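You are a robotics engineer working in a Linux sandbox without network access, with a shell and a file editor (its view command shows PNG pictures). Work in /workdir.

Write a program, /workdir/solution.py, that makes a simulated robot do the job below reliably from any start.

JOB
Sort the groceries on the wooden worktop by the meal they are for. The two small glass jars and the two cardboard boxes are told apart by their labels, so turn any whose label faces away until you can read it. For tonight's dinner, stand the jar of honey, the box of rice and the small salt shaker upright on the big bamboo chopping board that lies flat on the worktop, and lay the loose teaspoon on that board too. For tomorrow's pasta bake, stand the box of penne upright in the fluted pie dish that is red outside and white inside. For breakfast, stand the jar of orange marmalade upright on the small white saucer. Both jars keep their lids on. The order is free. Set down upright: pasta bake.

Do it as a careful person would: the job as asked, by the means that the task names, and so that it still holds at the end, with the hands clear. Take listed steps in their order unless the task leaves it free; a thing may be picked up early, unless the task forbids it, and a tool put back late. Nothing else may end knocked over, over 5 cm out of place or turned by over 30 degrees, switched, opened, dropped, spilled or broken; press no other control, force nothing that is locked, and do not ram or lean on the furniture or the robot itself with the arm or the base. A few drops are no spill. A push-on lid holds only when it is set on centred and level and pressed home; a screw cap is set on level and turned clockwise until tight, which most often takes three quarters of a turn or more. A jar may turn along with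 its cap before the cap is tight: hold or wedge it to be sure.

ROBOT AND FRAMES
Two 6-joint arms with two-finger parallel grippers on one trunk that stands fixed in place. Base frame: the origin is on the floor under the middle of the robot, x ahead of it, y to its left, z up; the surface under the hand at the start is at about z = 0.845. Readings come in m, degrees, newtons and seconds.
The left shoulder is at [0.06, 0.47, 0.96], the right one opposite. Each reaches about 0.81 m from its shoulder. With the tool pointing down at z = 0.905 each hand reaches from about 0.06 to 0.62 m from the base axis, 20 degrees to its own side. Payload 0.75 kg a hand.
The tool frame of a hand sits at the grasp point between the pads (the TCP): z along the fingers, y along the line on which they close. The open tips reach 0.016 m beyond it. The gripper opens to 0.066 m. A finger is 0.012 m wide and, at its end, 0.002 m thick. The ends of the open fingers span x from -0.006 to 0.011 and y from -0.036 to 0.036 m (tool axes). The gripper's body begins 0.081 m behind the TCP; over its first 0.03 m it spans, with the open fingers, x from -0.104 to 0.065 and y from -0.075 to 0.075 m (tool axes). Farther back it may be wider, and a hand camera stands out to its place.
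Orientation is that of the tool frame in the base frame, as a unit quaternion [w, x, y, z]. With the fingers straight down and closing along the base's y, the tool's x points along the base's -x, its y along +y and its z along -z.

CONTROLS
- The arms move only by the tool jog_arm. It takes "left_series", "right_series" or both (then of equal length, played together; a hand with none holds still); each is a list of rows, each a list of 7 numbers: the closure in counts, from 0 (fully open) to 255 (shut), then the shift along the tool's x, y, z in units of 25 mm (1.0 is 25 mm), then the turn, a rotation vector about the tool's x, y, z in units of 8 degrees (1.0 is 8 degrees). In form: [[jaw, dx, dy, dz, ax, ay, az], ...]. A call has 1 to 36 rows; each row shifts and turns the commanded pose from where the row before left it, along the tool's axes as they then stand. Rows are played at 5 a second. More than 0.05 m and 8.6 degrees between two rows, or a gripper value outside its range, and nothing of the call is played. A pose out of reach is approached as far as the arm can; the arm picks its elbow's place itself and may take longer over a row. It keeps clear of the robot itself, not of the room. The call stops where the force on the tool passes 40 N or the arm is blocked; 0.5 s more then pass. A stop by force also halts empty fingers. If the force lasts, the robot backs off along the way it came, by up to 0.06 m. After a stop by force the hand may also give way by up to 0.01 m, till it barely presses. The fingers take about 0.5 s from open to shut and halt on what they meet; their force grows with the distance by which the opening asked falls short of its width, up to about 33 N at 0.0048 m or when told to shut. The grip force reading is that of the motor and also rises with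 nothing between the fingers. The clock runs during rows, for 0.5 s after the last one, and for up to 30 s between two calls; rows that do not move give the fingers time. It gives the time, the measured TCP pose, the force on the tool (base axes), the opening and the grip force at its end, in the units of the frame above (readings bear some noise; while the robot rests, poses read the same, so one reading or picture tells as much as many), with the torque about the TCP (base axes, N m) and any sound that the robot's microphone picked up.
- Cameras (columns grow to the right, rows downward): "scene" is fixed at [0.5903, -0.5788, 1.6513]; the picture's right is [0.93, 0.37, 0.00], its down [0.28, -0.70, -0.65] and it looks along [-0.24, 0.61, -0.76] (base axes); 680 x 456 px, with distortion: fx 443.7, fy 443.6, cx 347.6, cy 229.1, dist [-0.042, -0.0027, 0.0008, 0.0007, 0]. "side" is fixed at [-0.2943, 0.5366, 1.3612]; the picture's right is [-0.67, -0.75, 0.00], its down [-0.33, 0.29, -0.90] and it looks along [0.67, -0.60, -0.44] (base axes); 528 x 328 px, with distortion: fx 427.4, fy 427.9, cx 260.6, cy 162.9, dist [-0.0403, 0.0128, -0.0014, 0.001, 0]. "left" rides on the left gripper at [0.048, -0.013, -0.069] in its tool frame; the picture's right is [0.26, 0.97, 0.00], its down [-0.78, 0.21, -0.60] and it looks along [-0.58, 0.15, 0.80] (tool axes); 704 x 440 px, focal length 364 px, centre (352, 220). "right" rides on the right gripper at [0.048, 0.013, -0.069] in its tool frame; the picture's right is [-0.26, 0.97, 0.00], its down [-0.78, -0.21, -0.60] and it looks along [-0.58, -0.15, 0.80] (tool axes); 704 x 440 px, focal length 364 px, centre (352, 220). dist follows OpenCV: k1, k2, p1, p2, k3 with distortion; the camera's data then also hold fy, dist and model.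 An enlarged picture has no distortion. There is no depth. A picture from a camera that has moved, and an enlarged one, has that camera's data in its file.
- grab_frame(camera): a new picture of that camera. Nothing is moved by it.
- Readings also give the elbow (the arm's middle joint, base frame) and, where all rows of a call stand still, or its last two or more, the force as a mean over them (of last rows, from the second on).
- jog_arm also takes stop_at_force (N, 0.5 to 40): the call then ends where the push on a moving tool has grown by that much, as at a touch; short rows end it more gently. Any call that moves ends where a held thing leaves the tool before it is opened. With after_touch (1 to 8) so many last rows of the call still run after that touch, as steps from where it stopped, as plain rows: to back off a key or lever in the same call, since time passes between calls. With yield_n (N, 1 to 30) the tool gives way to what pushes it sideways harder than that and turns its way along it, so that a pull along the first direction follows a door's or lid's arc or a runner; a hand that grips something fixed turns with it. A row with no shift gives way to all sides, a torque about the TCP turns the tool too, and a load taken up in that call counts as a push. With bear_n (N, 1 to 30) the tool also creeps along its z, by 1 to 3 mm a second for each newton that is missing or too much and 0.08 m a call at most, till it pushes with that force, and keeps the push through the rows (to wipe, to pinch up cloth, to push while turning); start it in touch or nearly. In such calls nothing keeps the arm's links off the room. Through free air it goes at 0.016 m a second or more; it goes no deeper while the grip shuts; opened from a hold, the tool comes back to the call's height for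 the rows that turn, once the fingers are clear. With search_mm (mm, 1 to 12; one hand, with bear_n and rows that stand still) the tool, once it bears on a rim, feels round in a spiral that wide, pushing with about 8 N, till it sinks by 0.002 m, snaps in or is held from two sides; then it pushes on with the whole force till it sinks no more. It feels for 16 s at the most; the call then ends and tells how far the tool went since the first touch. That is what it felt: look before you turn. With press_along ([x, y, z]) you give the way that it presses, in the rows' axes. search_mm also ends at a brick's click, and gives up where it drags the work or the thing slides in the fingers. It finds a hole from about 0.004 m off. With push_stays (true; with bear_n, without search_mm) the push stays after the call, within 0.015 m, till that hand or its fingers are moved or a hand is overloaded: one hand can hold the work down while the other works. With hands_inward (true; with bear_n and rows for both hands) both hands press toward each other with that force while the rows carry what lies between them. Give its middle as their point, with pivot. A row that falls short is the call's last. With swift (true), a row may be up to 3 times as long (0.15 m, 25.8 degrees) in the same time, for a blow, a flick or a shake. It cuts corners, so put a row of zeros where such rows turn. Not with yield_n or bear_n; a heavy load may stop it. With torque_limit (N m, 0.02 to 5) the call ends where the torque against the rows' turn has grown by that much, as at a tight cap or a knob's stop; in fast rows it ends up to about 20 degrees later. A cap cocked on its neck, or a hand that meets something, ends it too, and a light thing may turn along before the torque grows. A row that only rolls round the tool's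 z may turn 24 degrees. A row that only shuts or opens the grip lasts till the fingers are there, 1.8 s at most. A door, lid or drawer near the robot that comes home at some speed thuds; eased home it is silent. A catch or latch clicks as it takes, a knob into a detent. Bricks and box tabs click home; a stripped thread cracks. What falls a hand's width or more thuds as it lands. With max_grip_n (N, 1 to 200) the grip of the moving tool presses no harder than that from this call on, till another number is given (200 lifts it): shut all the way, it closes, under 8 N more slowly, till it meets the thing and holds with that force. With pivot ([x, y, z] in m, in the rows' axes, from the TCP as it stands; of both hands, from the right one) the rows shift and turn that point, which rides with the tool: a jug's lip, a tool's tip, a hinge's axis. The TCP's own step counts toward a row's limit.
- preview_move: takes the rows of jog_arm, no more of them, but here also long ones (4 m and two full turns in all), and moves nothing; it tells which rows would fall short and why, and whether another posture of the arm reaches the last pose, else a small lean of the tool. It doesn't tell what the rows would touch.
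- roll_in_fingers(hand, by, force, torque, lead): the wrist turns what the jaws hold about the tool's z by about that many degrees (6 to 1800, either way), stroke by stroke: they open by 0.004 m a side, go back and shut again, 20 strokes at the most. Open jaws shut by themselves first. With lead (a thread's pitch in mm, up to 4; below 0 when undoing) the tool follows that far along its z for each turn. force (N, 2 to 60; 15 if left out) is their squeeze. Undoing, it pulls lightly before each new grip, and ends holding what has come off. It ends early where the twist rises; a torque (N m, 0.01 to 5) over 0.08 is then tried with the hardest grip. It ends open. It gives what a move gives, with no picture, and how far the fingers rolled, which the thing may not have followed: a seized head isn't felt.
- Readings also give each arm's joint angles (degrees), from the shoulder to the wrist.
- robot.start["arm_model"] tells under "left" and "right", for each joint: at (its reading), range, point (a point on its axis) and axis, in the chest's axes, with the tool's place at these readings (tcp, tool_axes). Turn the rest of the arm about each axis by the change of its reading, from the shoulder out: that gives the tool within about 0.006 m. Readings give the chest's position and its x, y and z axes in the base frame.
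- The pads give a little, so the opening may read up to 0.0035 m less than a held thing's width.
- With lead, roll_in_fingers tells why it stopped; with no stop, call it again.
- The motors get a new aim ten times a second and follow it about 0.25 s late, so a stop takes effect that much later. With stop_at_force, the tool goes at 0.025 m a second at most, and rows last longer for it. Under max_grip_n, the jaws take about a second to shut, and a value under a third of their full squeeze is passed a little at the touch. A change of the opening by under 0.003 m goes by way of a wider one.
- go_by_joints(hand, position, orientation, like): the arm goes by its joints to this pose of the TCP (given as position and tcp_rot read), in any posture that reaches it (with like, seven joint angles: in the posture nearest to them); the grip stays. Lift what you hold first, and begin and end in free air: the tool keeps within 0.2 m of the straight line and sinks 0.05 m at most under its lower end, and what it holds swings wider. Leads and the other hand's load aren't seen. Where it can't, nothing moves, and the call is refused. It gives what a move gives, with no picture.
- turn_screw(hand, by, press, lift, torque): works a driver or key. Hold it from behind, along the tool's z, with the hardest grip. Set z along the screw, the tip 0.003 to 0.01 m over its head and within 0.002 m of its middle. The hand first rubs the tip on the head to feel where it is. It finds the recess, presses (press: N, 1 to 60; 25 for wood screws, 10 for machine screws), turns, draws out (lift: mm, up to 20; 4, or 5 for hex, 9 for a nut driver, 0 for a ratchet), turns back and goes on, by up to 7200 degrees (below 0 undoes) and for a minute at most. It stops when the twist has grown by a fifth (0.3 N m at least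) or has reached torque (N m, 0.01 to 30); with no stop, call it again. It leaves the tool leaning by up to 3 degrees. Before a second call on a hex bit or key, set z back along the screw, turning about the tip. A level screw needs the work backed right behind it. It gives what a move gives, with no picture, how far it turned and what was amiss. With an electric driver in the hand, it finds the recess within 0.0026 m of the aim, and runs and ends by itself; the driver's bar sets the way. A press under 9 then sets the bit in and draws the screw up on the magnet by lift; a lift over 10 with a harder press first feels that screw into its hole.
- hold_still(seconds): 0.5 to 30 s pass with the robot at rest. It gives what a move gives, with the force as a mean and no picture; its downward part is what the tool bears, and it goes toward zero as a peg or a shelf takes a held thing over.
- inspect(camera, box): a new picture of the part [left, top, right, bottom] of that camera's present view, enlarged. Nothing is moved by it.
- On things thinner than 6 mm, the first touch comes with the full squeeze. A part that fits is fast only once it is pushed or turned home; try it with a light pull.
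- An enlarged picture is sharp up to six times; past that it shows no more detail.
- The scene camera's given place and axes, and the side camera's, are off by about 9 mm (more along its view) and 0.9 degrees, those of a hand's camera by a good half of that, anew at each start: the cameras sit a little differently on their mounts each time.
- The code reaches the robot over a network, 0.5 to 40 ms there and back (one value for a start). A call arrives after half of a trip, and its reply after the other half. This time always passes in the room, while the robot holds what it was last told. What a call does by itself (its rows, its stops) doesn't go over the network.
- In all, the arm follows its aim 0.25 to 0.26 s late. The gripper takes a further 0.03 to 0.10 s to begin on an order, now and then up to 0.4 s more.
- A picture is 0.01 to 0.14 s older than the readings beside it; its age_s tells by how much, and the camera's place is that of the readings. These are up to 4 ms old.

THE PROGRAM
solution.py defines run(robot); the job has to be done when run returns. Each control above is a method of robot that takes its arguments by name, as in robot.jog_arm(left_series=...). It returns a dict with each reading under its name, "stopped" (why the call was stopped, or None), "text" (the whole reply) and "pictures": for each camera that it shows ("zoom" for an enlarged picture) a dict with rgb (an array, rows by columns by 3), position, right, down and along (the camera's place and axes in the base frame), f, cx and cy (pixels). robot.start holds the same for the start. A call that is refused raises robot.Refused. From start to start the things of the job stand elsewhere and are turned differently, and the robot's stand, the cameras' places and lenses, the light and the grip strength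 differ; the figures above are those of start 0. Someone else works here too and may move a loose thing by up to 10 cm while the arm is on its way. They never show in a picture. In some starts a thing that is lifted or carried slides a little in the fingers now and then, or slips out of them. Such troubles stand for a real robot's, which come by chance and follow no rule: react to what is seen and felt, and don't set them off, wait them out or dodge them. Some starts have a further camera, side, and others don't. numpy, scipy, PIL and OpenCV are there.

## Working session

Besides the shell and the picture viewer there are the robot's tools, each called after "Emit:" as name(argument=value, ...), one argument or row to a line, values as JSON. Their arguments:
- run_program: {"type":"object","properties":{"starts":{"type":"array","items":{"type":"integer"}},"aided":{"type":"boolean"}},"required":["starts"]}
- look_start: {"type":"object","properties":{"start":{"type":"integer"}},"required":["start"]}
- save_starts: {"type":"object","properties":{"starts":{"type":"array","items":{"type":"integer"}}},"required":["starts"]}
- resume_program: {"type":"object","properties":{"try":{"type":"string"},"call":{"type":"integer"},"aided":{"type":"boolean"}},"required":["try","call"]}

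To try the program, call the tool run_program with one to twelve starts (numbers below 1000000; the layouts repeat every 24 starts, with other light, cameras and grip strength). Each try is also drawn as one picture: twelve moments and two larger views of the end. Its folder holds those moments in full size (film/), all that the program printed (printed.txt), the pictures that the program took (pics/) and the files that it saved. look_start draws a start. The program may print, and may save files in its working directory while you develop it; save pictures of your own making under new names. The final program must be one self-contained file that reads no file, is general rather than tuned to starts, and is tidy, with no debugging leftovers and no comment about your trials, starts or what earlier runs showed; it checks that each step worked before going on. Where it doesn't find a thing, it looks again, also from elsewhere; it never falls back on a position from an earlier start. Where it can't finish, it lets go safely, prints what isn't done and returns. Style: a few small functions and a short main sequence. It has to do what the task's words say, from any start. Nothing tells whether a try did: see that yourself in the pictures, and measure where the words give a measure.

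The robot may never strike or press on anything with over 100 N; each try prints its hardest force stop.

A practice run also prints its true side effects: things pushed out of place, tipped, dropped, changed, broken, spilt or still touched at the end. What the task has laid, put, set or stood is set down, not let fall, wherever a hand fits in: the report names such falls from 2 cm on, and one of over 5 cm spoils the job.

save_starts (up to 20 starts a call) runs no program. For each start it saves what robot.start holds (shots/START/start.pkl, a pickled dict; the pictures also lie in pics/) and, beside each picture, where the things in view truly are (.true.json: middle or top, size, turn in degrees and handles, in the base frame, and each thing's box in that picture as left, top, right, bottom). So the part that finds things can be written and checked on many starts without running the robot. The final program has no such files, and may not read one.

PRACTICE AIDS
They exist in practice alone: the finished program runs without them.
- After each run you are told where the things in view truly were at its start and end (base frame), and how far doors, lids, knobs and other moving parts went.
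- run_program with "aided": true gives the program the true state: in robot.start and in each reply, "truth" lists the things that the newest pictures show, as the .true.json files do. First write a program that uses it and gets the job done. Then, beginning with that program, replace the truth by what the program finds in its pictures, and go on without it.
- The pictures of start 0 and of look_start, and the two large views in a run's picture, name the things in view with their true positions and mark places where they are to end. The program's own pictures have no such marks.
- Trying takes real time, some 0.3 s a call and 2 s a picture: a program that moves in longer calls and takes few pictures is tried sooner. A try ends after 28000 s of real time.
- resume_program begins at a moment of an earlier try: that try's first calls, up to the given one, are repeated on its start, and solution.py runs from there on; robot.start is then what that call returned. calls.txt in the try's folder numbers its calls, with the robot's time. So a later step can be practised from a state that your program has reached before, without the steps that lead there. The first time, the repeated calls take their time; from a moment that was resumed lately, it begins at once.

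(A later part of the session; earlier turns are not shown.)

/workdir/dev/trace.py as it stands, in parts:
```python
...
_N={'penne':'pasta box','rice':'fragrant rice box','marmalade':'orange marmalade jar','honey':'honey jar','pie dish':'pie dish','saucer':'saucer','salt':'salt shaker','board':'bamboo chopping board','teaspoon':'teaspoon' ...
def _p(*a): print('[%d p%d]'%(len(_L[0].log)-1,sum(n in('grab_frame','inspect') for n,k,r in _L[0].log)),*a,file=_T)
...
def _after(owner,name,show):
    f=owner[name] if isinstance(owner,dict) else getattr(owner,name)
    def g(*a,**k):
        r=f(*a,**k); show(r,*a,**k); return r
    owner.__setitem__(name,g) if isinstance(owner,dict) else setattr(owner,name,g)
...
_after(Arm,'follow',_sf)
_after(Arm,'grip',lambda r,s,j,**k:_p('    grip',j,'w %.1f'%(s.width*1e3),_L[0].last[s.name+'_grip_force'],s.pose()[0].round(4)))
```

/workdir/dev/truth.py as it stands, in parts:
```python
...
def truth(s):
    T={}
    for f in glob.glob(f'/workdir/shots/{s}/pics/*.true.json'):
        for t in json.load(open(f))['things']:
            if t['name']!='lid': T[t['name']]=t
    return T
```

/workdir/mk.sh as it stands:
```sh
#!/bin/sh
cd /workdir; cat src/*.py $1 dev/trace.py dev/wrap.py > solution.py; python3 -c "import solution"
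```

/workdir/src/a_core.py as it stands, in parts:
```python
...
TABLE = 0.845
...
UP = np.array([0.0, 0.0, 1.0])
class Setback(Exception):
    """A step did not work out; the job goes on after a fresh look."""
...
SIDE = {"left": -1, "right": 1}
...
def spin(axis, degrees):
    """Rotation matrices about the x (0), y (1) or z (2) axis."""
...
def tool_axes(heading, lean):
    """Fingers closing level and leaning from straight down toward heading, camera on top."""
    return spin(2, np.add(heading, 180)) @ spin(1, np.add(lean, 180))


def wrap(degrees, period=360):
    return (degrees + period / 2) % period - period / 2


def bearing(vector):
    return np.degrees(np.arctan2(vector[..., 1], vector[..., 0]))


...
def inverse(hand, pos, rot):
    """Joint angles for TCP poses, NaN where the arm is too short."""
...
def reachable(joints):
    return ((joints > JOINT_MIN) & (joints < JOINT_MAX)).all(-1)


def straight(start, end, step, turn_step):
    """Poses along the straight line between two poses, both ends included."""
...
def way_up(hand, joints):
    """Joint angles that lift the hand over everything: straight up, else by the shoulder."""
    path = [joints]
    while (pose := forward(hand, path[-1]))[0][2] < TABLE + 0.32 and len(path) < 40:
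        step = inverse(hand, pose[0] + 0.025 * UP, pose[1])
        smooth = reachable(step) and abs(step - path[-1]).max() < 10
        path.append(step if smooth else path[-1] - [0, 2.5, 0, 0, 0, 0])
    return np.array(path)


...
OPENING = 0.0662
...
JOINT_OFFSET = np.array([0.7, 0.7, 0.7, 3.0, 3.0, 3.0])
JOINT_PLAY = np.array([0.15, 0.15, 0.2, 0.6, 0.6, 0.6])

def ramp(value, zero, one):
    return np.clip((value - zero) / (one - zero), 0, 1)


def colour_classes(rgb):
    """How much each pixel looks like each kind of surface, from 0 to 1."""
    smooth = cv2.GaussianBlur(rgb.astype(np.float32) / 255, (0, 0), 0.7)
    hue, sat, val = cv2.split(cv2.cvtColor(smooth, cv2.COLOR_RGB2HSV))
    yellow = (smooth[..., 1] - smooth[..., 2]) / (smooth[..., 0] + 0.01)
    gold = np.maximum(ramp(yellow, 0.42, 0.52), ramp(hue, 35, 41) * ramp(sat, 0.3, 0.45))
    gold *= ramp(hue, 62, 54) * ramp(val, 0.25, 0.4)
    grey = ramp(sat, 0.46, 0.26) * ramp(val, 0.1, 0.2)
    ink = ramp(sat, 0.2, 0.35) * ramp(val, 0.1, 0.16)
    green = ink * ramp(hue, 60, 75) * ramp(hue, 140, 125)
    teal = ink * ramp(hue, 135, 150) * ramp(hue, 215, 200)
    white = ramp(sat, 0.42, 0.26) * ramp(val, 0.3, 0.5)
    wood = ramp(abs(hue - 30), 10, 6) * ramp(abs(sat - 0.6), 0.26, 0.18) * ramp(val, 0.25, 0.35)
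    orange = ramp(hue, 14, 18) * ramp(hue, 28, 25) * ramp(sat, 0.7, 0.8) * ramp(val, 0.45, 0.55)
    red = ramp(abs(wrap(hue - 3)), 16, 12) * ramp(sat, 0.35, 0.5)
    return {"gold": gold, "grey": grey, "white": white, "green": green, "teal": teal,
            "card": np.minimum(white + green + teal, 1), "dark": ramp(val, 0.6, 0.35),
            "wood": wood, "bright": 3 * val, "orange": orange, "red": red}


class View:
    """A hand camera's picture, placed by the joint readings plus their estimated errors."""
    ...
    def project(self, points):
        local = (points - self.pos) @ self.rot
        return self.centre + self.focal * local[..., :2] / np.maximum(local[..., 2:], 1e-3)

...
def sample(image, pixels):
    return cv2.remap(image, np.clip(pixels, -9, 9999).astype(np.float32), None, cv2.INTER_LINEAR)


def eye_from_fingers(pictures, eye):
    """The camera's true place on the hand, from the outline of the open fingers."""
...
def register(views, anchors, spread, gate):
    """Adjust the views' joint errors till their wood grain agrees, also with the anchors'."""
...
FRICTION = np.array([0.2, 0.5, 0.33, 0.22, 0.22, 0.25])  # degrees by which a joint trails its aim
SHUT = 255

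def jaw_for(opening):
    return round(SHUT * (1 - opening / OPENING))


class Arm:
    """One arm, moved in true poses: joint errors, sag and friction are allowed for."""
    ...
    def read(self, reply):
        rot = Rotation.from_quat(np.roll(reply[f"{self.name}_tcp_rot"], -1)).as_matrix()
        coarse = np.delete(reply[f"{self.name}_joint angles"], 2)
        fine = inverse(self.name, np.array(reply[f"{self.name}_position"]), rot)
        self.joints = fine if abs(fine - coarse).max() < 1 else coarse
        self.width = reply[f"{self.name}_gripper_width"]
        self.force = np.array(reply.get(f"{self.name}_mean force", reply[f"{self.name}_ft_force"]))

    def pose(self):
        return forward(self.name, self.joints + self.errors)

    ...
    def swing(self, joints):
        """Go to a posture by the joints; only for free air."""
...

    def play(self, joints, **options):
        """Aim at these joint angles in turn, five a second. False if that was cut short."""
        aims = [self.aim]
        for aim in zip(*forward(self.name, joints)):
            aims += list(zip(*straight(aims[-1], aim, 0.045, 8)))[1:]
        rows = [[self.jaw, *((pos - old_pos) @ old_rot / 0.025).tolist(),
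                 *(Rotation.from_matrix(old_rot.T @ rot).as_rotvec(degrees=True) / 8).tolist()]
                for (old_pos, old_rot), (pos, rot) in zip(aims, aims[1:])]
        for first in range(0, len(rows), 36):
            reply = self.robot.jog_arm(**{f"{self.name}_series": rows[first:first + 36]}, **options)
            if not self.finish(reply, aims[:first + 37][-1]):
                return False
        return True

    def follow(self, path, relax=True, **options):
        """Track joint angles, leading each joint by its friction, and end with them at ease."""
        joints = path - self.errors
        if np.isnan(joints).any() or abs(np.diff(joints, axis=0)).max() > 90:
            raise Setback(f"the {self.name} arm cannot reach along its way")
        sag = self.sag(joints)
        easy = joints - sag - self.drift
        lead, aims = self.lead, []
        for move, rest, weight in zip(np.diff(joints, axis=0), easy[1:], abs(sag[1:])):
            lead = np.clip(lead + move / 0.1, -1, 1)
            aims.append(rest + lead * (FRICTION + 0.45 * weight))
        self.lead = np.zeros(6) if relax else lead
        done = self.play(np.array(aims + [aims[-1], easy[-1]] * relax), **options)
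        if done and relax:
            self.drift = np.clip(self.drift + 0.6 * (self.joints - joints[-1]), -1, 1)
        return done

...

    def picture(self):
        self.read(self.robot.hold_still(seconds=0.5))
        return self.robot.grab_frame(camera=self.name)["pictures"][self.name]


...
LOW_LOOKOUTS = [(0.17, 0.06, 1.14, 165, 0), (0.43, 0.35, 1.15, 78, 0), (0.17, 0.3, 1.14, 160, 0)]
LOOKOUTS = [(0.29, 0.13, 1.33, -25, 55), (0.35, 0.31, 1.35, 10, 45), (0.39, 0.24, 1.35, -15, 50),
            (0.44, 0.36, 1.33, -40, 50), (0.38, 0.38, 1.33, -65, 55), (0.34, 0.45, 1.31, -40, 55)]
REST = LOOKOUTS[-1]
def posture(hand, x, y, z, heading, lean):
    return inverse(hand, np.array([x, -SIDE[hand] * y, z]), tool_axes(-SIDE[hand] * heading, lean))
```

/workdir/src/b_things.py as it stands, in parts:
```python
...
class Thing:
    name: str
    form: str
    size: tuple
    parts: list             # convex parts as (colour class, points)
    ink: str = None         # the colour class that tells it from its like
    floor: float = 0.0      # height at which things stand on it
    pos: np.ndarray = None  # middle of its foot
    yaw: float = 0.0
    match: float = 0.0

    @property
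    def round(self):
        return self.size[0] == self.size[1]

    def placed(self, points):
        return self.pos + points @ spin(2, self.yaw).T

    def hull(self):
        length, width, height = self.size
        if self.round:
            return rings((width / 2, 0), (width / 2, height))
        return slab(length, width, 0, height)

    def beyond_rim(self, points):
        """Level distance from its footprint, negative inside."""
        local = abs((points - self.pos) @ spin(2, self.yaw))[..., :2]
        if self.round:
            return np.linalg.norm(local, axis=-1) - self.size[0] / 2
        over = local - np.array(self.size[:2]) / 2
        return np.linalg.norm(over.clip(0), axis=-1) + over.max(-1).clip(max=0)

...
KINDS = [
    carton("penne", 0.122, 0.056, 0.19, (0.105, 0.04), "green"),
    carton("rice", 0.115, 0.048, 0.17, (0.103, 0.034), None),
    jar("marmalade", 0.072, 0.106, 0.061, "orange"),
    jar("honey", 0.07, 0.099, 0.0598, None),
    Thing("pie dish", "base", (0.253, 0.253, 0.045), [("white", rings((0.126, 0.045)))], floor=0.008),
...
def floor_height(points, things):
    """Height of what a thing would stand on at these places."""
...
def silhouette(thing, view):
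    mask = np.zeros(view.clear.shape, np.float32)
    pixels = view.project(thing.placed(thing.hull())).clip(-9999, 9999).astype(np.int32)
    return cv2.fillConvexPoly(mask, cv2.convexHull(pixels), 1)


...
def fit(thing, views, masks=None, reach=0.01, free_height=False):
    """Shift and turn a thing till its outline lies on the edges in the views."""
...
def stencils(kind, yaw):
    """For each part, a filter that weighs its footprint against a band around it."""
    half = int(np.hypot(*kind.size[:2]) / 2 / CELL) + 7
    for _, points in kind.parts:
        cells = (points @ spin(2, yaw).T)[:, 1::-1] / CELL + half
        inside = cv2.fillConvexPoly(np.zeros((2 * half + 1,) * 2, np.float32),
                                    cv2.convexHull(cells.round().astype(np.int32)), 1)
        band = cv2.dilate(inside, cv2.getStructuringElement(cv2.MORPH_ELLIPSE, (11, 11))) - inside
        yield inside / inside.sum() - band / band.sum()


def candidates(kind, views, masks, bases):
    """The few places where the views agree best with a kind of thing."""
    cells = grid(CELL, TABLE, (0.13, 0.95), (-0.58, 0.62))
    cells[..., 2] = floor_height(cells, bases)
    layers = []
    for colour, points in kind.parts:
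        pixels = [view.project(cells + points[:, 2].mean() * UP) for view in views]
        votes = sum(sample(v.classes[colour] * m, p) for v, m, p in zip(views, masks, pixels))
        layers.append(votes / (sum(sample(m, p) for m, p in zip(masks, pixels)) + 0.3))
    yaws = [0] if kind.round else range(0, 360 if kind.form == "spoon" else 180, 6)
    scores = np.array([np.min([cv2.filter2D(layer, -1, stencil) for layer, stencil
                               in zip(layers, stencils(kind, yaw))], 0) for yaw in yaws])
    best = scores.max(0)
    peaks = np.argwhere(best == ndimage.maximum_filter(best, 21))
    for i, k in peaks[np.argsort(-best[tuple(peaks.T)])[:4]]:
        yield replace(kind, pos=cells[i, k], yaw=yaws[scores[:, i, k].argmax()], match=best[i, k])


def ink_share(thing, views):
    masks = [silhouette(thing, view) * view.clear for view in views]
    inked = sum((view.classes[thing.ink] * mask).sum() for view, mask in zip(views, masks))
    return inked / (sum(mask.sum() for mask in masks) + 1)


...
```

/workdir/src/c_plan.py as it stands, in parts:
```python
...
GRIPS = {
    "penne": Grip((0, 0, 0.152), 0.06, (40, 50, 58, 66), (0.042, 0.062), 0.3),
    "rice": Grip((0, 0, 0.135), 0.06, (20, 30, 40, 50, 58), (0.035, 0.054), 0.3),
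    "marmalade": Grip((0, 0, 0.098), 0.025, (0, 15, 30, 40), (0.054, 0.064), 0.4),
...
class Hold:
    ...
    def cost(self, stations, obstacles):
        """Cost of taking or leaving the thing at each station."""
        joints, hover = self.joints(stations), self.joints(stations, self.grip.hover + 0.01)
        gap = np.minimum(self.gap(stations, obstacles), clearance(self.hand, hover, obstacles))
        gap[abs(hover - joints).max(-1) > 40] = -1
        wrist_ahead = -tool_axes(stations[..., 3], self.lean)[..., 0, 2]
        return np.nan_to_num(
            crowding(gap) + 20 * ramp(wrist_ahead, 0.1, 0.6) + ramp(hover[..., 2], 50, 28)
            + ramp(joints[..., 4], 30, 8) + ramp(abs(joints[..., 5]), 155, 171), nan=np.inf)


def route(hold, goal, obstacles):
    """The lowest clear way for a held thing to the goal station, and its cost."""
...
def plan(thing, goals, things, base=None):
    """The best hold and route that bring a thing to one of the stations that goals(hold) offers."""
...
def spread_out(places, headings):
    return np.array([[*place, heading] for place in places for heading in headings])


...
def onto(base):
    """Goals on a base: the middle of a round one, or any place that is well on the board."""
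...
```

Emit:
run_program(
  starts=[0,1,2],
  aided=true,
)

```text
start 0: the program ran to its end; ended at 85 s after 30 calls; force stops 0; side effects: none; picture: runs/010_start0/film.png
truly, at the start (base frame, m): honey jar middle [0.346, 0.219, 0.893], turned -96.0 degrees; bamboo chopping board middle [0.59, 0.22, 0.854], turned -90.0 degrees; fragrant rice box middle [0.336, 0.334, 0.93], turned -77.0 degrees; salt shaker middle [0.341, 0.06, 0.889], turned -16.0 degrees; teaspoon middle [0.239, 0.139, 0.852], turned -67.0 degrees; pasta box middle [0.433, -0.104, 0.94], turned 92.0 degrees; pie dish middle [0.622, -0.107, 0.867], turned 179.0 degrees; orange marmalade jar middle [0.293, -0.242, 0.896], turned 141.0 degrees; saucer middle [0.272, -0.069, 0.855], turned -7.0 degrees; lid middle [0.346, 0.219, 0.937], turned -96.0 degrees; lid middle [0.293, -0.242, 0.944], turned 141.0 degrees; sponge middle [0.52, -0.32, 0.861]; egg middle [0.3, 0.61, 0.866], turned -90.0 degrees
truly, at the end (base frame, m): honey jar middle [0.346, 0.219, 0.893], turned -96.0 degrees; bamboo chopping board middle [0.59, 0.22, 0.854], turned -90.0 degrees; fragrant rice box middle [0.336, 0.334, 0.93], turned -77.0 degrees; salt shaker middle [0.341, 0.06, 0.889], turned -16.0 degrees; teaspoon middle [0.239, 0.139, 0.852], turned -67.0 degrees; pasta box middle [0.433, -0.104, 0.94], turned 92.0 degrees; pie dish middle [0.622, -0.107, 0.867], turned 179.0 degrees; orange marmalade jar middle [0.293, -0.242, 0.896], turned 141.0 degrees; saucer middle [0.272, -0.069, 0.855], turned -7.0 degrees; spray bottle trigger middle [0.515, -0.458, 1.07], turned to -0.0 degrees (shut 0.0, open 20.0); lid middle [0.293, -0.242, 0.944], turned 141.0 degrees; spray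 bottle middle [0.55, -0.47, 0.98], turned -20.0 degrees; lid middle [0.346, 0.219, 0.937], turned -96.0 degrees
truly, parts that move: spray bottle trigger turns from 0 (shut) to 20 (open) degrees: -0 at the start, -0 to -0 on the way, -0 at the end
0.005 out True e32 F36 in True e99 F18 | 0.015 out True e38 F34 in True e99 F18 | 0.030 out True e47 F30 in True e99 F17 |
0.005 out True e32 F33 in True e99 F16 | 0.015 out True e36 F30 in True e99 F15 | 0.030 out True e46 F26 in True e99 F15 |
real s 84 cpu 1

start 1: the program ran to its end; ended at 85 s after 30 calls; force stops 0; side effects: none; picture: runs/010_start1/film.png
truly, at the start (base frame, m): honey jar middle [0.343, 0.193, 0.893], turned 170.0 degrees; bamboo chopping board middle [0.59, 0.22, 0.854], turned -90.0 degrees; fragrant rice box middle [0.389, 0.41, 0.93], turned -145.0 degrees; salt shaker middle [0.422, 0.065, 0.889], turned 4.0 degrees; teaspoon middle [0.258, 0.261, 0.852], turned 81.0 degrees; pasta box middle [0.42, -0.11, 0.94], turned -90.0 degrees; pie dish middle [0.636, -0.073, 0.867], turned -175.0 degrees; orange marmalade jar middle [0.256, -0.16, 0.896], turned -78.0 degrees; saucer middle [0.3, 0.0, 0.855], turned -90.0 degrees; lid middle [0.343, 0.193, 0.937], turned 170.0 degrees; lid middle [0.256, -0.16, 0.944], turned -78.0 degrees; egg middle [0.3, 0.61, 0.866], turned -90.0 degrees; sponge middle [0.52, -0.32, 0.861]
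truly, at the end (base frame, m): honey jar middle [0.343, 0.193, 0.893], turned 170.0 degrees; bamboo chopping board middle [0.59, 0.22, 0.854], turned -90.0 degrees; fragrant rice box middle [0.389, 0.41, 0.93], turned -145.0 degrees; salt shaker middle [0.422, 0.065, 0.889], turned 4.0 degrees; teaspoon middle [0.258, 0.261, 0.852], turned 81.0 degrees; pasta box middle [0.42, -0.11, 0.94], turned -90.0 degrees; pie dish middle [0.636, -0.073, 0.867], turned -175.0 degrees; orange marmalade jar middle [0.256, -0.16, 0.896], turned -78.0 degrees; saucer middle [0.3, 0.0, 0.855], turned -90.0 degrees; spray bottle trigger middle [0.515, -0.458, 1.07], turned to -0.0 degrees (shut 0.0, open 20.0); spray bottle middle [0.55, -0.47, 0.98], turned -20.0 degrees; lid middle [0.343, 0.193, 0.937], turned 170.0 degrees
truly, parts that move: spray bottle trigger turns from 0 (shut) to 20 (open) degrees: -0 at the start, -0 to -0 on the way, -0 at the end
0.005 out True e32 F28 in True e99 F15 | 0.015 out True e38 F27 in True e99 F14 | 0.030 out True e46 F23 in True e99 F13 |
0.005 out True e33 F31 in True e99 F16 | 0.015 out True e38 F29 in True e99 F16 | 0.030 out True e47 F25 in True e99 F14 |
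real s 82 cpu 0

start 2: the program ran to its end; ended at 85 s after 30 calls; force stops 0; side effects: none; picture: runs/010_start2/film.png
truly, at the start (base frame, m): honey jar middle [0.33, 0.2, 0.893], turned 15.0 degrees; bamboo chopping board middle [0.59, 0.22, 0.854], turned -90.0 degrees; fragrant rice box middle [0.323, 0.305, 0.93], turned 16.0 degrees; salt shaker middle [0.39, 0.0, 0.889], turned -100.0 degrees; teaspoon middle [0.246, 0.18, 0.852], turned -101.0 degrees; pasta box middle [0.426, -0.155, 0.94], turned 97.0 degrees; pie dish middle [0.61, -0.11, 0.867], turned -90.0 degrees; orange marmalade jar middle [0.268, -0.247, 0.896], turned -83.0 degrees; saucer middle [0.266, 0.015, 0.855], turned -4.0 degrees; lid middle [0.33, 0.2, 0.937], turned 15.0 degrees; lid middle [0.268, -0.247, 0.944], turned -83.0 degrees; sponge middle [0.52, -0.32, 0.861]
truly, at the end (base frame, m): honey jar middle [0.33, 0.2, 0.893], turned 15.0 degrees; bamboo chopping board middle [0.59, 0.22, 0.854], turned -90.0 degrees; fragrant rice box middle [0.323, 0.305, 0.93], turned 16.0 degrees; salt shaker middle [0.39, 0.0, 0.889], turned -100.0 degrees; teaspoon middle [0.246, 0.18, 0.852], turned -101.0 degrees; pasta box middle [0.426, -0.155, 0.94], turned 97.0 degrees; pie dish middle [0.61, -0.11, 0.867], turned -90.0 degrees; orange marmalade jar middle [0.268, -0.247, 0.896], turned -83.0 degrees; saucer middle [0.266, 0.015, 0.855], turned -4.0 degrees; spray bottle trigger middle [0.516, -0.457, 1.07], turned to -0.0 degrees (shut 0.0, open 20.0); lid middle [0.268, -0.247, 0.944], turned -83.0 degrees; spray bottle middle [0.55, -0.47, 0.98], turned -20.0 degrees; lid middle [0.33, 0.2, 0.937], turned 15.0 degrees
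truly, parts that move: spray bottle trigger turns from 0 (shut) to 20 (open) degrees: -0 at the start, -0 to -0 on the way, -0 at the end
0.005 out True e33 F36 in True e99 F18 | 0.015 out True e38 F34 in True e100 F10 | 0.030 out True e47 F28 in True e98 F15 |
0.005 out True e32 F31 in True e99 F17 | 0.015 out True e35 F30 in True e99 F15 | 0.030 out True e45 F26 in True e99 F15 |
real s 83 cpu 0
```

```bash
cd /workdir; python3 - <<'E'
p='src/a_core.py'; s=open(p).read()
s=s.replace("JOINT_PLAY = np.array([0.15, 0.15, 0.2, 0.6, 0.6, 0.6])","JOINT_PLAY = np.array([0.12, 0.12, 0.15, 0.4, 0.4, 0.4])")
s=s.replace('''    red = ramp(abs(wrap(hue - 3)), 16, 12) * ramp(sat, 0.35, 0.5)
''','').replace(', "red": red}','}')
s=s.replace("smooth = reachable(step) and abs(step - path[-1]).max() < 10","smooth = reachable(step) and step[2] > 50 and abs(step - path[-1]).max() < 10")
old=s[s.index("    def follow(self"):s.index("    def picture(self")]
new='''    def follow(self, path, relax=True, learn=0.6):
        """Track joint angles, leading each joint by its friction; relax ends with them at ease."""
        joints = path - self.errors
        if np.isnan(joints).any() or abs(np.diff(joints, axis=0)).max() > 90:
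            raise Setback(f"the {self.name} arm cannot reach along its way")
        sag = self.sag(joints)
        easy = joints - sag - self.drift
        lead, aims = self.lead, []
        for move, rest, weight in zip(np.diff(joints, axis=0), easy[1:], abs(sag[1:])):
            lead = np.clip(lead + move / 0.1, -1, 1)
            aims.append(rest + lead * (FRICTION + 0.45 * weight))
        self.lead = np.zeros(6) if relax else lead
        done = self.play(np.array(aims + [aims[-1], easy[-1]] * relax))
        if done:
            self.drift = np.clip(self.drift + learn * (self.joints - joints[-1]), -1.5, 1.5)
        return done

    def move(self, pos, rot, step=0.02):
        return self.follow(inverse(self.name, *straight(self.pose(), (pos, rot), step, 5)))

    def grip(self, opening):
        jaw = round(SHUT * (1 - opening / OPENING))
        if jaw != self.jaw:
            self.jaw = jaw
            self.read(self.robot.jog_arm(**{f"{self.name}_series": [[jaw, 0, 0, 0, 0, 0, 0]] * 3}))

'''
s=s.replace(old,new).replace('''

def jaw_for(opening):
    return round(SHUT * (1 - opening / OPENING))
''','').replace("def play(self, joints, **options)","def play(self, joints)").replace("rows[first:first + 36]}, **options)","rows[first:first + 36]})")
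open(p,'w').write(s)

p='src/b_things.py'; s=open(p).read()
s=s.replace('(0.103, 0.034), None)','(0.103, 0.034), "teal")').replace('0.0598, None)','0.0598, "white")')
s=s.replace("ink: str = None         # the colour class that tells it from its like","ink: str = None         # colour class of the lower part of its label")
s=s.replace("    yaw: float = 0.0\n","    yaw: float = 0.0        # way of its length; for a jar, the way its label faces\n")
s=s.replace('''    for _, points in kind.parts:
        cells''','''    for colour, points in kind.parts:
        cells''').replace("yield inside / inside.sum() - band / band.sum()",'''contrast = 0.5 if colour in ("card", "bright") else 1
        yield inside / inside.sum() - contrast * band / band.sum()''')
s=s[:s.index("def ink_share")]+'''def masked(views, things):
    """For each view, the part that neither the fingers nor these things hide."""
    return [view.clear * np.prod([1 - cv2.dilate(silhouette(thing, view), np.ones((5, 5)))
                                  for thing in things if thing.name != "board"], 0, np.float32)
            for view in views]


def search(kind, views, masks, bases, taken):
    """The best match for a kind of thing at a place not yet taken, or None."""
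    options = [(0.06, None)]
    for rough in candidates(kind, views, masks, bases):
        if all(other.beyond_rim(rough.pos) > 0 for other in taken if other.form == kind.form):
            thing = fit(rough, views, masks, free_height=kind.form == "jar")
            height_agrees = ramp(abs(thing.pos[2] - rough.pos[2]), 0.016, 0.002)
            options.append((rough.match * thing.match * height_agrees, thing))
    thing = max(options, key=lambda option: option[0])[1]
    if thing and thing.form == "jar":
        thing.yaw = label_direction(thing, views, masks)
    return thing


def track(views, expected):
    """Those of the expected things that the views confirm, by name."""
    found = {}
    for name in (kind.name for kind in KINDS if kind.name in expected):
        thing = fit(expected[name], views, masked(views, found.values()))
        if thing.match > 0.3:
            found[name] = thing
    return found


def find(views, expected):
    """All things of the job that the views show, by name."""
    kept, found = track(views, expected), {}
    for kind in KINDS:
        bases = [] if kind.floor else (kept | found).values()
        thing = kept.get(kind.name) or search(kind, views, masked(views, found.values()), bases,
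                                              kept.values())
        if thing:
            found[kind.name] = thing
    for thing in found.values():
        if not thing.floor:
            thing.pos[2] = floor_height(thing.pos, found.values())
    return found


def paint(spots, normals, colour, views, masks):
    """How well points of a surface are seen, and that weight times their colour class."""
    seen = painted = 0
    for view, mask in zip(views, masks):
        pixels, sight = view.project(spots), view.pos - spots
        distance = np.linalg.norm(sight, axis=-1)
        weight = sample(mask, pixels) * ramp((normals * sight).sum(-1) / distance, 0.2, 0.6)
        seen += weight
        painted += weight * sample(view.classes[colour], pixels)
    return seen, painted


def label_direction(jar_, views, masks):
    angles = np.arange(0, 360, 5)
    normals = spin(2, angles)[:, None, :, 0]
    spots = jar_.pos + normals * jar_.size[0] / 2 + np.linspace(0.04, 0.054, 5)[:, None] * UP
    seen, white = (a.sum(1) for a in paint(spots, normals, "white", views, masks))
    label = np.where(abs(wrap(angles - angles[:, None])) < 100, 1, -1)
    return angles[(label @ ((white - 0.35 * seen) / (seen + 1))).argmax()]


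def read_label(thing, views, masks):
    """The name that a box's or jar's label shows, or None if it cannot be read."""
    if thing.form == "jar":
        normals = spin(2, np.arange(-40, 41, 5))[:, None, :, 0]
        spots = normals * thing.size[0] / 2
    else:
        normals = np.repeat([[[0, 1, 0]], [[0, -1, 0]]], 11, 0)
        spots = normals * thing.size[1] / 2
        spots[:, 0, 0] = np.tile(np.linspace(-0.05, 0.05, 11), 2)
    spots = thing.placed(spots + np.linspace(0.014, 0.03, 5)[:, None] * UP)
    shares = {}
    for kind in (kind for kind in KINDS if kind.form == thing.form):
        seen, inked = paint(spots, normals @ spin(2, thing.yaw).T, kind.ink, views, masks)
        shares[kind.name] = inked.sum() / (seen.sum() + 10)
    less, more = sorted(shares, key=shares.get)
    return more if shares[more] > shares[less] + 0.15 else None
'''
open(p,'w').write(s)

p='src/c_plan.py'; s=open(p).read()
s=s.replace("+ ramp(hover[..., 2], 50, 28)\n","+ 6 * ramp(hover[..., 2], 60, 28) ** 2\n")
s=s.replace("(0.035, 0.054), 0.3)","(0.035, 0.054), 0.5)").replace("(0.042, 0.062), 0.3)","(0.042, 0.062), 0.45)")
s+='''

def toward_robot(thing):
    return bearing([-0.2, 0, 0] - thing.pos)


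def label_forward(hold):
    """Goals that leave a jar where it is, with its label toward the robot."""
    askew = np.arange(-30, 31, 15)
    headings = wrap(hold.heading + toward_robot(hold.thing) - hold.thing.yaw + askew)
    return spread_out([hold.thing.pos], headings), abs(askew) / 30
'''
open(p,'w').write(s)
E
cat > src/d_job.py <<'E'


# ---------------------------------------------------------------- looking

class Worktop:
    """Both arms, and what their cameras have found."""

    def __init__(self, robot):
        self.arms = {name: Arm(robot, name) for name in SIDE}
        self.anchors, self.things = [], {}
        self.unread = {kind.name for kind in KINDS if kind.ink}

    def calibrate(self):
        views = []
        for arm in self.arms.values():
            shots = []
            for lookout in LOW_LOOKOUTS + LOOKOUTS:
                arm.swing(posture(arm.name, *lookout))
                shots.append((arm.picture(), arm.joints))
            arm.eye = eye_from_fingers([shot[0] for shot in shots[len(LOW_LOOKOUTS):]], arm.eye)
            views += [View(arm, *shot) for shot in shots]
        self.settle(views, JOINT_OFFSET, 0.12)
        self.anchors, self.things = views, find(views, {})
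        self.read_labels(views, list(self.things))

    def settle(self, views, offset, gate):
        """Place the views by the grain, and keep each arm's joint errors for its next moves."""
        same_arm = [[one.arm is other.arm for other in views] for one in views]
        spread = np.kron(same_arm, np.diag(offset**2)) + np.diag(np.tile(JOINT_PLAY**2, len(views)))
        register(views, self.anchors, spread, gate)
        for arm in {view.arm for view in views}:
            arm.errors = np.mean([view.errors for view in views if view.arm is arm], 0)

    def look(self, arm, lookout=None):
        if lookout:
            arm.swing(posture(arm.name, *lookout))
        view = View(arm, arm.picture(), arm.joints)
        self.settle([view], JOINT_PLAY / 2, 0.025)
        return view

    def survey(self):
        """Check that all things are where expected; if not, look from more and more places."""
        views = [self.look(arm) for arm in self.arms.values()]
        found = track(views, self.things)
        for lookouts in (LOOKOUTS[1:5:2], LOW_LOOKOUTS[::2] + LOOKOUTS[::2]):
            if len(found) < len(KINDS):
                for arm in self.arms.values():
                    views += [self.look(arm, lookout) for lookout in lookouts]
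                    arm.swing(posture(arm.name, *REST))
                found = find(views, self.things)
        self.things = found

    def read_labels(self, views, names):
        """Read the labels that face the robot, and name the things by them."""
        for name in (name for name in names if name in self.unread and name in self.things):
            thing = self.things[name]
            if not faces_away(thing):
                says = read_label(thing, views, masked(views, self.in_front_of(thing)))
                if says:
                    self.unread.discard(says)
                    self.rename(name, says)

    def rename(self, name, says):
        sources = {says: name, name: says}
        seen = {kind: self.things.get(sources.get(kind.name, kind.name)) for kind in KINDS}
        self.things = {kind.name: replace(kind, pos=thing.pos, yaw=thing.yaw)
                       for kind, thing in seen.items() if thing}

    def in_front_of(self, thing):
        return [other for other in self.others(thing) if other.ink and other.pos[0] < thing.pos[0]]

    def others(self, thing):
        return [other for other in self.things.values() if other.name != thing.name]


def faces_away(thing):
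    """The boxes are printed on both sides, so only a jar's label can."""
    return thing.form == "jar" and abs(wrap(thing.yaw - toward_robot(thing))) > 60


def read_closely(top, name):
    """Hold a camera in front of a label and read it."""
    thing = top.things[name]
    heading = toward_robot(thing)
    if thing.form == "box":
        heading += wrap(thing.yaw + 90 - heading, 180)
    pos = np.r_[thing.pos[:2], TABLE + 0.29] + 0.15 * spin(2, heading)[:, 0]
    arm = top.arms["left" if pos[1] > 0 else "right"]
    joints = inverse(arm.name, pos, tool_axes(heading, 0))
    if not reachable(joints):
        raise Setback("no camera gets in front of its label")
    arm.swing(joints)
    views = [top.look(arm)]
    arm.swing(posture(arm.name, *REST))
    top.things[name] = thing = fit(thing, views)
    if thing.form == "jar":
        thing.yaw = label_direction(thing, views, masked(views, top.in_front_of(thing)))
    unread = len(top.unread)
    if thing.match > 0.25:
        top.read_labels(views, [name])
    if len(top.unread) == unread:
        raise Setback("its label could not be read")


# ---------------------------------------------------------------- handling

def withdraw(arm):
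    path = way_up(arm.name, arm.joints + arm.errors)
    if len(path) > 1:
        arm.follow(path, relax=False)
    arm.swing(posture(arm.name, *REST))
    arm.grip(OPENING)


def line_up(top, hold):
    """Hover over a thing and correct the hand's place by close looks. Returns the new hold."""
    arm, expected = top.arms[hold.hand], hold.thing
    path = way_up(arm.name, hold.joints(hold.start, hold.grip.hover))[::-1]
    arm.swing(path[0])
    arm.grip(hold.grip.opening)
    if not arm.follow(path):
        raise Setback("the way down was blocked")
    leeway = np.clip((hold.grip.opening - hold.grip.width[1]) / 3, 0.0008, 0.003)
    for reach in (0.012, 0.005, 0.005, 0.005):
        thing = fit(hold.thing, [top.look(arm)], reach=reach)
        if thing.match < 0.2 or np.linalg.norm(thing.pos - expected.pos) > 0.015:
            raise Setback("it is not where it was seen")
        hold = replace(hold, thing=thing, heading=hold.heading + thing.yaw - hold.thing.yaw)
        pos, rot = hold.pose(hold.start, hold.grip.hover)
        if (abs((arm.pose()[0] - pos) @ rot) < [0.003, leeway, 0.004]).all():
            break
        arm.move(pos, rot)
    return hold


def holding(arm, hold):
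    return arm.jaw == SHUT and hold.grip.width[0] < arm.width < hold.grip.width[1]


def grasp(arm, hold):
    arm.follow(hold.joints(hold.start, np.linspace(hold.grip.hover, 0, 9)[:, None]), learn=0)
    if np.linalg.norm(arm.pose()[0] - hold.pose(hold.start)[0]) > 0.005:
        raise Setback("the fingers did not get down beside it")
    arm.grip(0)
    if not holding(arm, hold):
        raise Setback("the fingers did not close on it")
    arm.load = hold.grip.mass


def carry(top, hold, stations):
    """Carry a thing along the stations in short legs, a little higher after each stop."""
    arm, reached, rise = top.arms[hold.hand], 0, 0.0
    while reached < len(stations) - 1:
        went = arm.follow(hold.joints(stations[reached:reached + 9], rise), relax=False)
        top.look(arm)
        if not holding(arm, hold):
            raise Setback("it slipped out of the fingers")
        if went:
            reached += 8
        elif rise < 0.03:
            rise += 0.012
            reached = np.linalg.norm(hold.joints(stations) - arm.joints, axis=1).argmin()
        else:
            raise Setback("its way was blocked")


def lower(arm, hold):
    """Lower a held thing in short steps till the hand stops sinking."""
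    pos, rot = arm.pose()
    heights = [pos[2]]
    for depth in np.arange(0, 0.25, 0.002):
        arm.follow(inverse(arm.name, pos - np.outer([depth, depth + 0.002], UP), rot), False, 0)
        heights.append(arm.pose()[0][2])
        if not holding(arm, hold) or len(heights) > 3 and heights[-4] - heights[-1] < 0.0015:
            return


def let_go(arm, hold):
    """Set down what the hand bears, open it and take it away."""
    if arm.load and holding(arm, hold):
        lower(arm, hold)
    arm.load, arm.drift = 0.0, np.zeros(6)
    arm.move(*arm.pose())
    arm.grip(hold.grip.opening)
    pos, rot = arm.pose()
    path = inverse(arm.name, *straight((pos, rot), (pos + hold.grip.hover * UP, rot), 0.008, 5))
    if reachable(path[1:]).any():
        arm.follow(path[:1 + reachable(path[1:]).sum()], relax=False)
    withdraw(arm)


def transfer(top, hold, goal):
    arm = top.arms[hold.hand]
    try:
        hold = line_up(top, hold)
        _, stations = route(hold, goal, top.others(hold.thing))
        if stations is None:
            raise Setback("there is no clear way for it")
        grasp(arm, hold)
        carry(top, hold, np.vstack([np.linspace(hold.start, stations[0], 6), stations[1:]]))
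        arm.follow(hold.joints(goal, np.linspace(0.02, 0.008, 5)[:, None]), False, 0)
    finally:
        let_go(arm, hold)
    top.things[hold.thing.name] = replace(hold.thing, pos=goal[:3].copy(),
                                          yaw=hold.thing.yaw + goal[3] - hold.heading)


# ---------------------------------------------------------------- the job

PLACES = {"penne": "pie dish", "rice": "board", "marmalade": "saucer", "honey": "board",
          "salt": "board", "teaspoon": "board"}
ATTEMPTS = 6


def is_done(top, name):
    thing, base = top.things.get(name), top.things.get(PLACES[name])
    if not thing or not base or name in top.unread:
        return False
    return base.beyond_rim(thing.placed(thing.hull())).max() < (-0.025 if base.round else -0.002)


def next_move(top, names):
    """The easiest move among these things, with a liking for the earlier ones."""
    best = np.inf, None, None
    for rank, name in enumerate(names):
        if 8 * rank < best[0]:
            thing, base = top.things[name], top.things[PLACES[name]]
            goals = label_forward if name in top.unread else onto(base)
            cost, hold, goal = plan(thing, goals, top.things.values(), base)
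            best = min(best, (cost + 8 * rank, hold, goal), key=lambda option: option[0])
    return best[1:]


def sort_groceries(top):
    attempts = dict.fromkeys(PLACES, 0)
    while names := [name for name, place in PLACES.items() if attempts[name] < ATTEMPTS
                    and {name, place} <= top.things.keys() and not is_done(top, name)]:
        legible = [name for name in names if name in top.unread and not faces_away(top.things[name])]
        hold, goal = (None, None) if legible else next_move(top, names)
        if not hold and not legible:
            return
        name = hold.thing.name if hold else legible[0]
        attempts[name] += 1
        try:
            transfer(top, hold, goal) if hold else read_closely(top, name)
        except Setback as setback:
            print(f"{name}: {setback}")
        top.survey()


def run(robot):
    top = Worktop(robot)
    for arm in top.arms.values():
        withdraw(arm)
    top.calibrate()
    sort_groceries(top)
    left = [f"{name} on the {place}" for name, place in PLACES.items() if not is_done(top, name)]
    print("Not done: " + ", ".join(left) if left else "All sorted.")
E
python3 - <<'E'
p='/workdir/dev/trace.py'; s=open(p).read()
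s+='''_after(globals(),'track',lambda r,v,*a:_p('TRACK',len(v),' | '.join(map(_err,r.values())),'MISSING',[k.name for k in KINDS if k.name not in r]))
_after(globals(),'label_direction',lambda r,t,v,m:_p('LABELDIR',t.name,len(v),r,'true',_L[0].truth and (_L[0].truth[_N[t.name]]['yaw']-90)%360))
_after(globals(),'paint',lambda r,s,n,c,*a:len(s)<70 and _p('  paint',c,'%.0f %.2f'%(r[0].sum(),r[1].sum()/(r[0].sum()+10))))
_after(globals(),'read_label',lambda r,t,v,m:_p('LABEL',t.name,'says',r))
_after(Setback,'__init__',lambda r,s,m:_p('SETBACK',m))
_after(Arm,'finish',lambda r,s,reply,aim:_L[0].log[-1][2].update(dev=dict(hand=s.name,aim=inverse(s.name,*s.aim),q=s.joints,lead=s.lead,load=s.load,errors=s.errors,drift=s.drift)))
_after(Worktop,'look',lambda v,s,*a:_L[0].log[-1][2].update(dev=dict(hand=v.arm.name,q=v.joints,errors=v.errors,eye=v.arm.eye,width=v.width,things={n:(t.pos,t.yaw) for n,t in s.things.items()})))
'''
s=s.replace("_L[0].last[s.name+'_grip_force'],","")
open(p,'w').write(s)
E
./mk.sh
```

```text
(no output)
```

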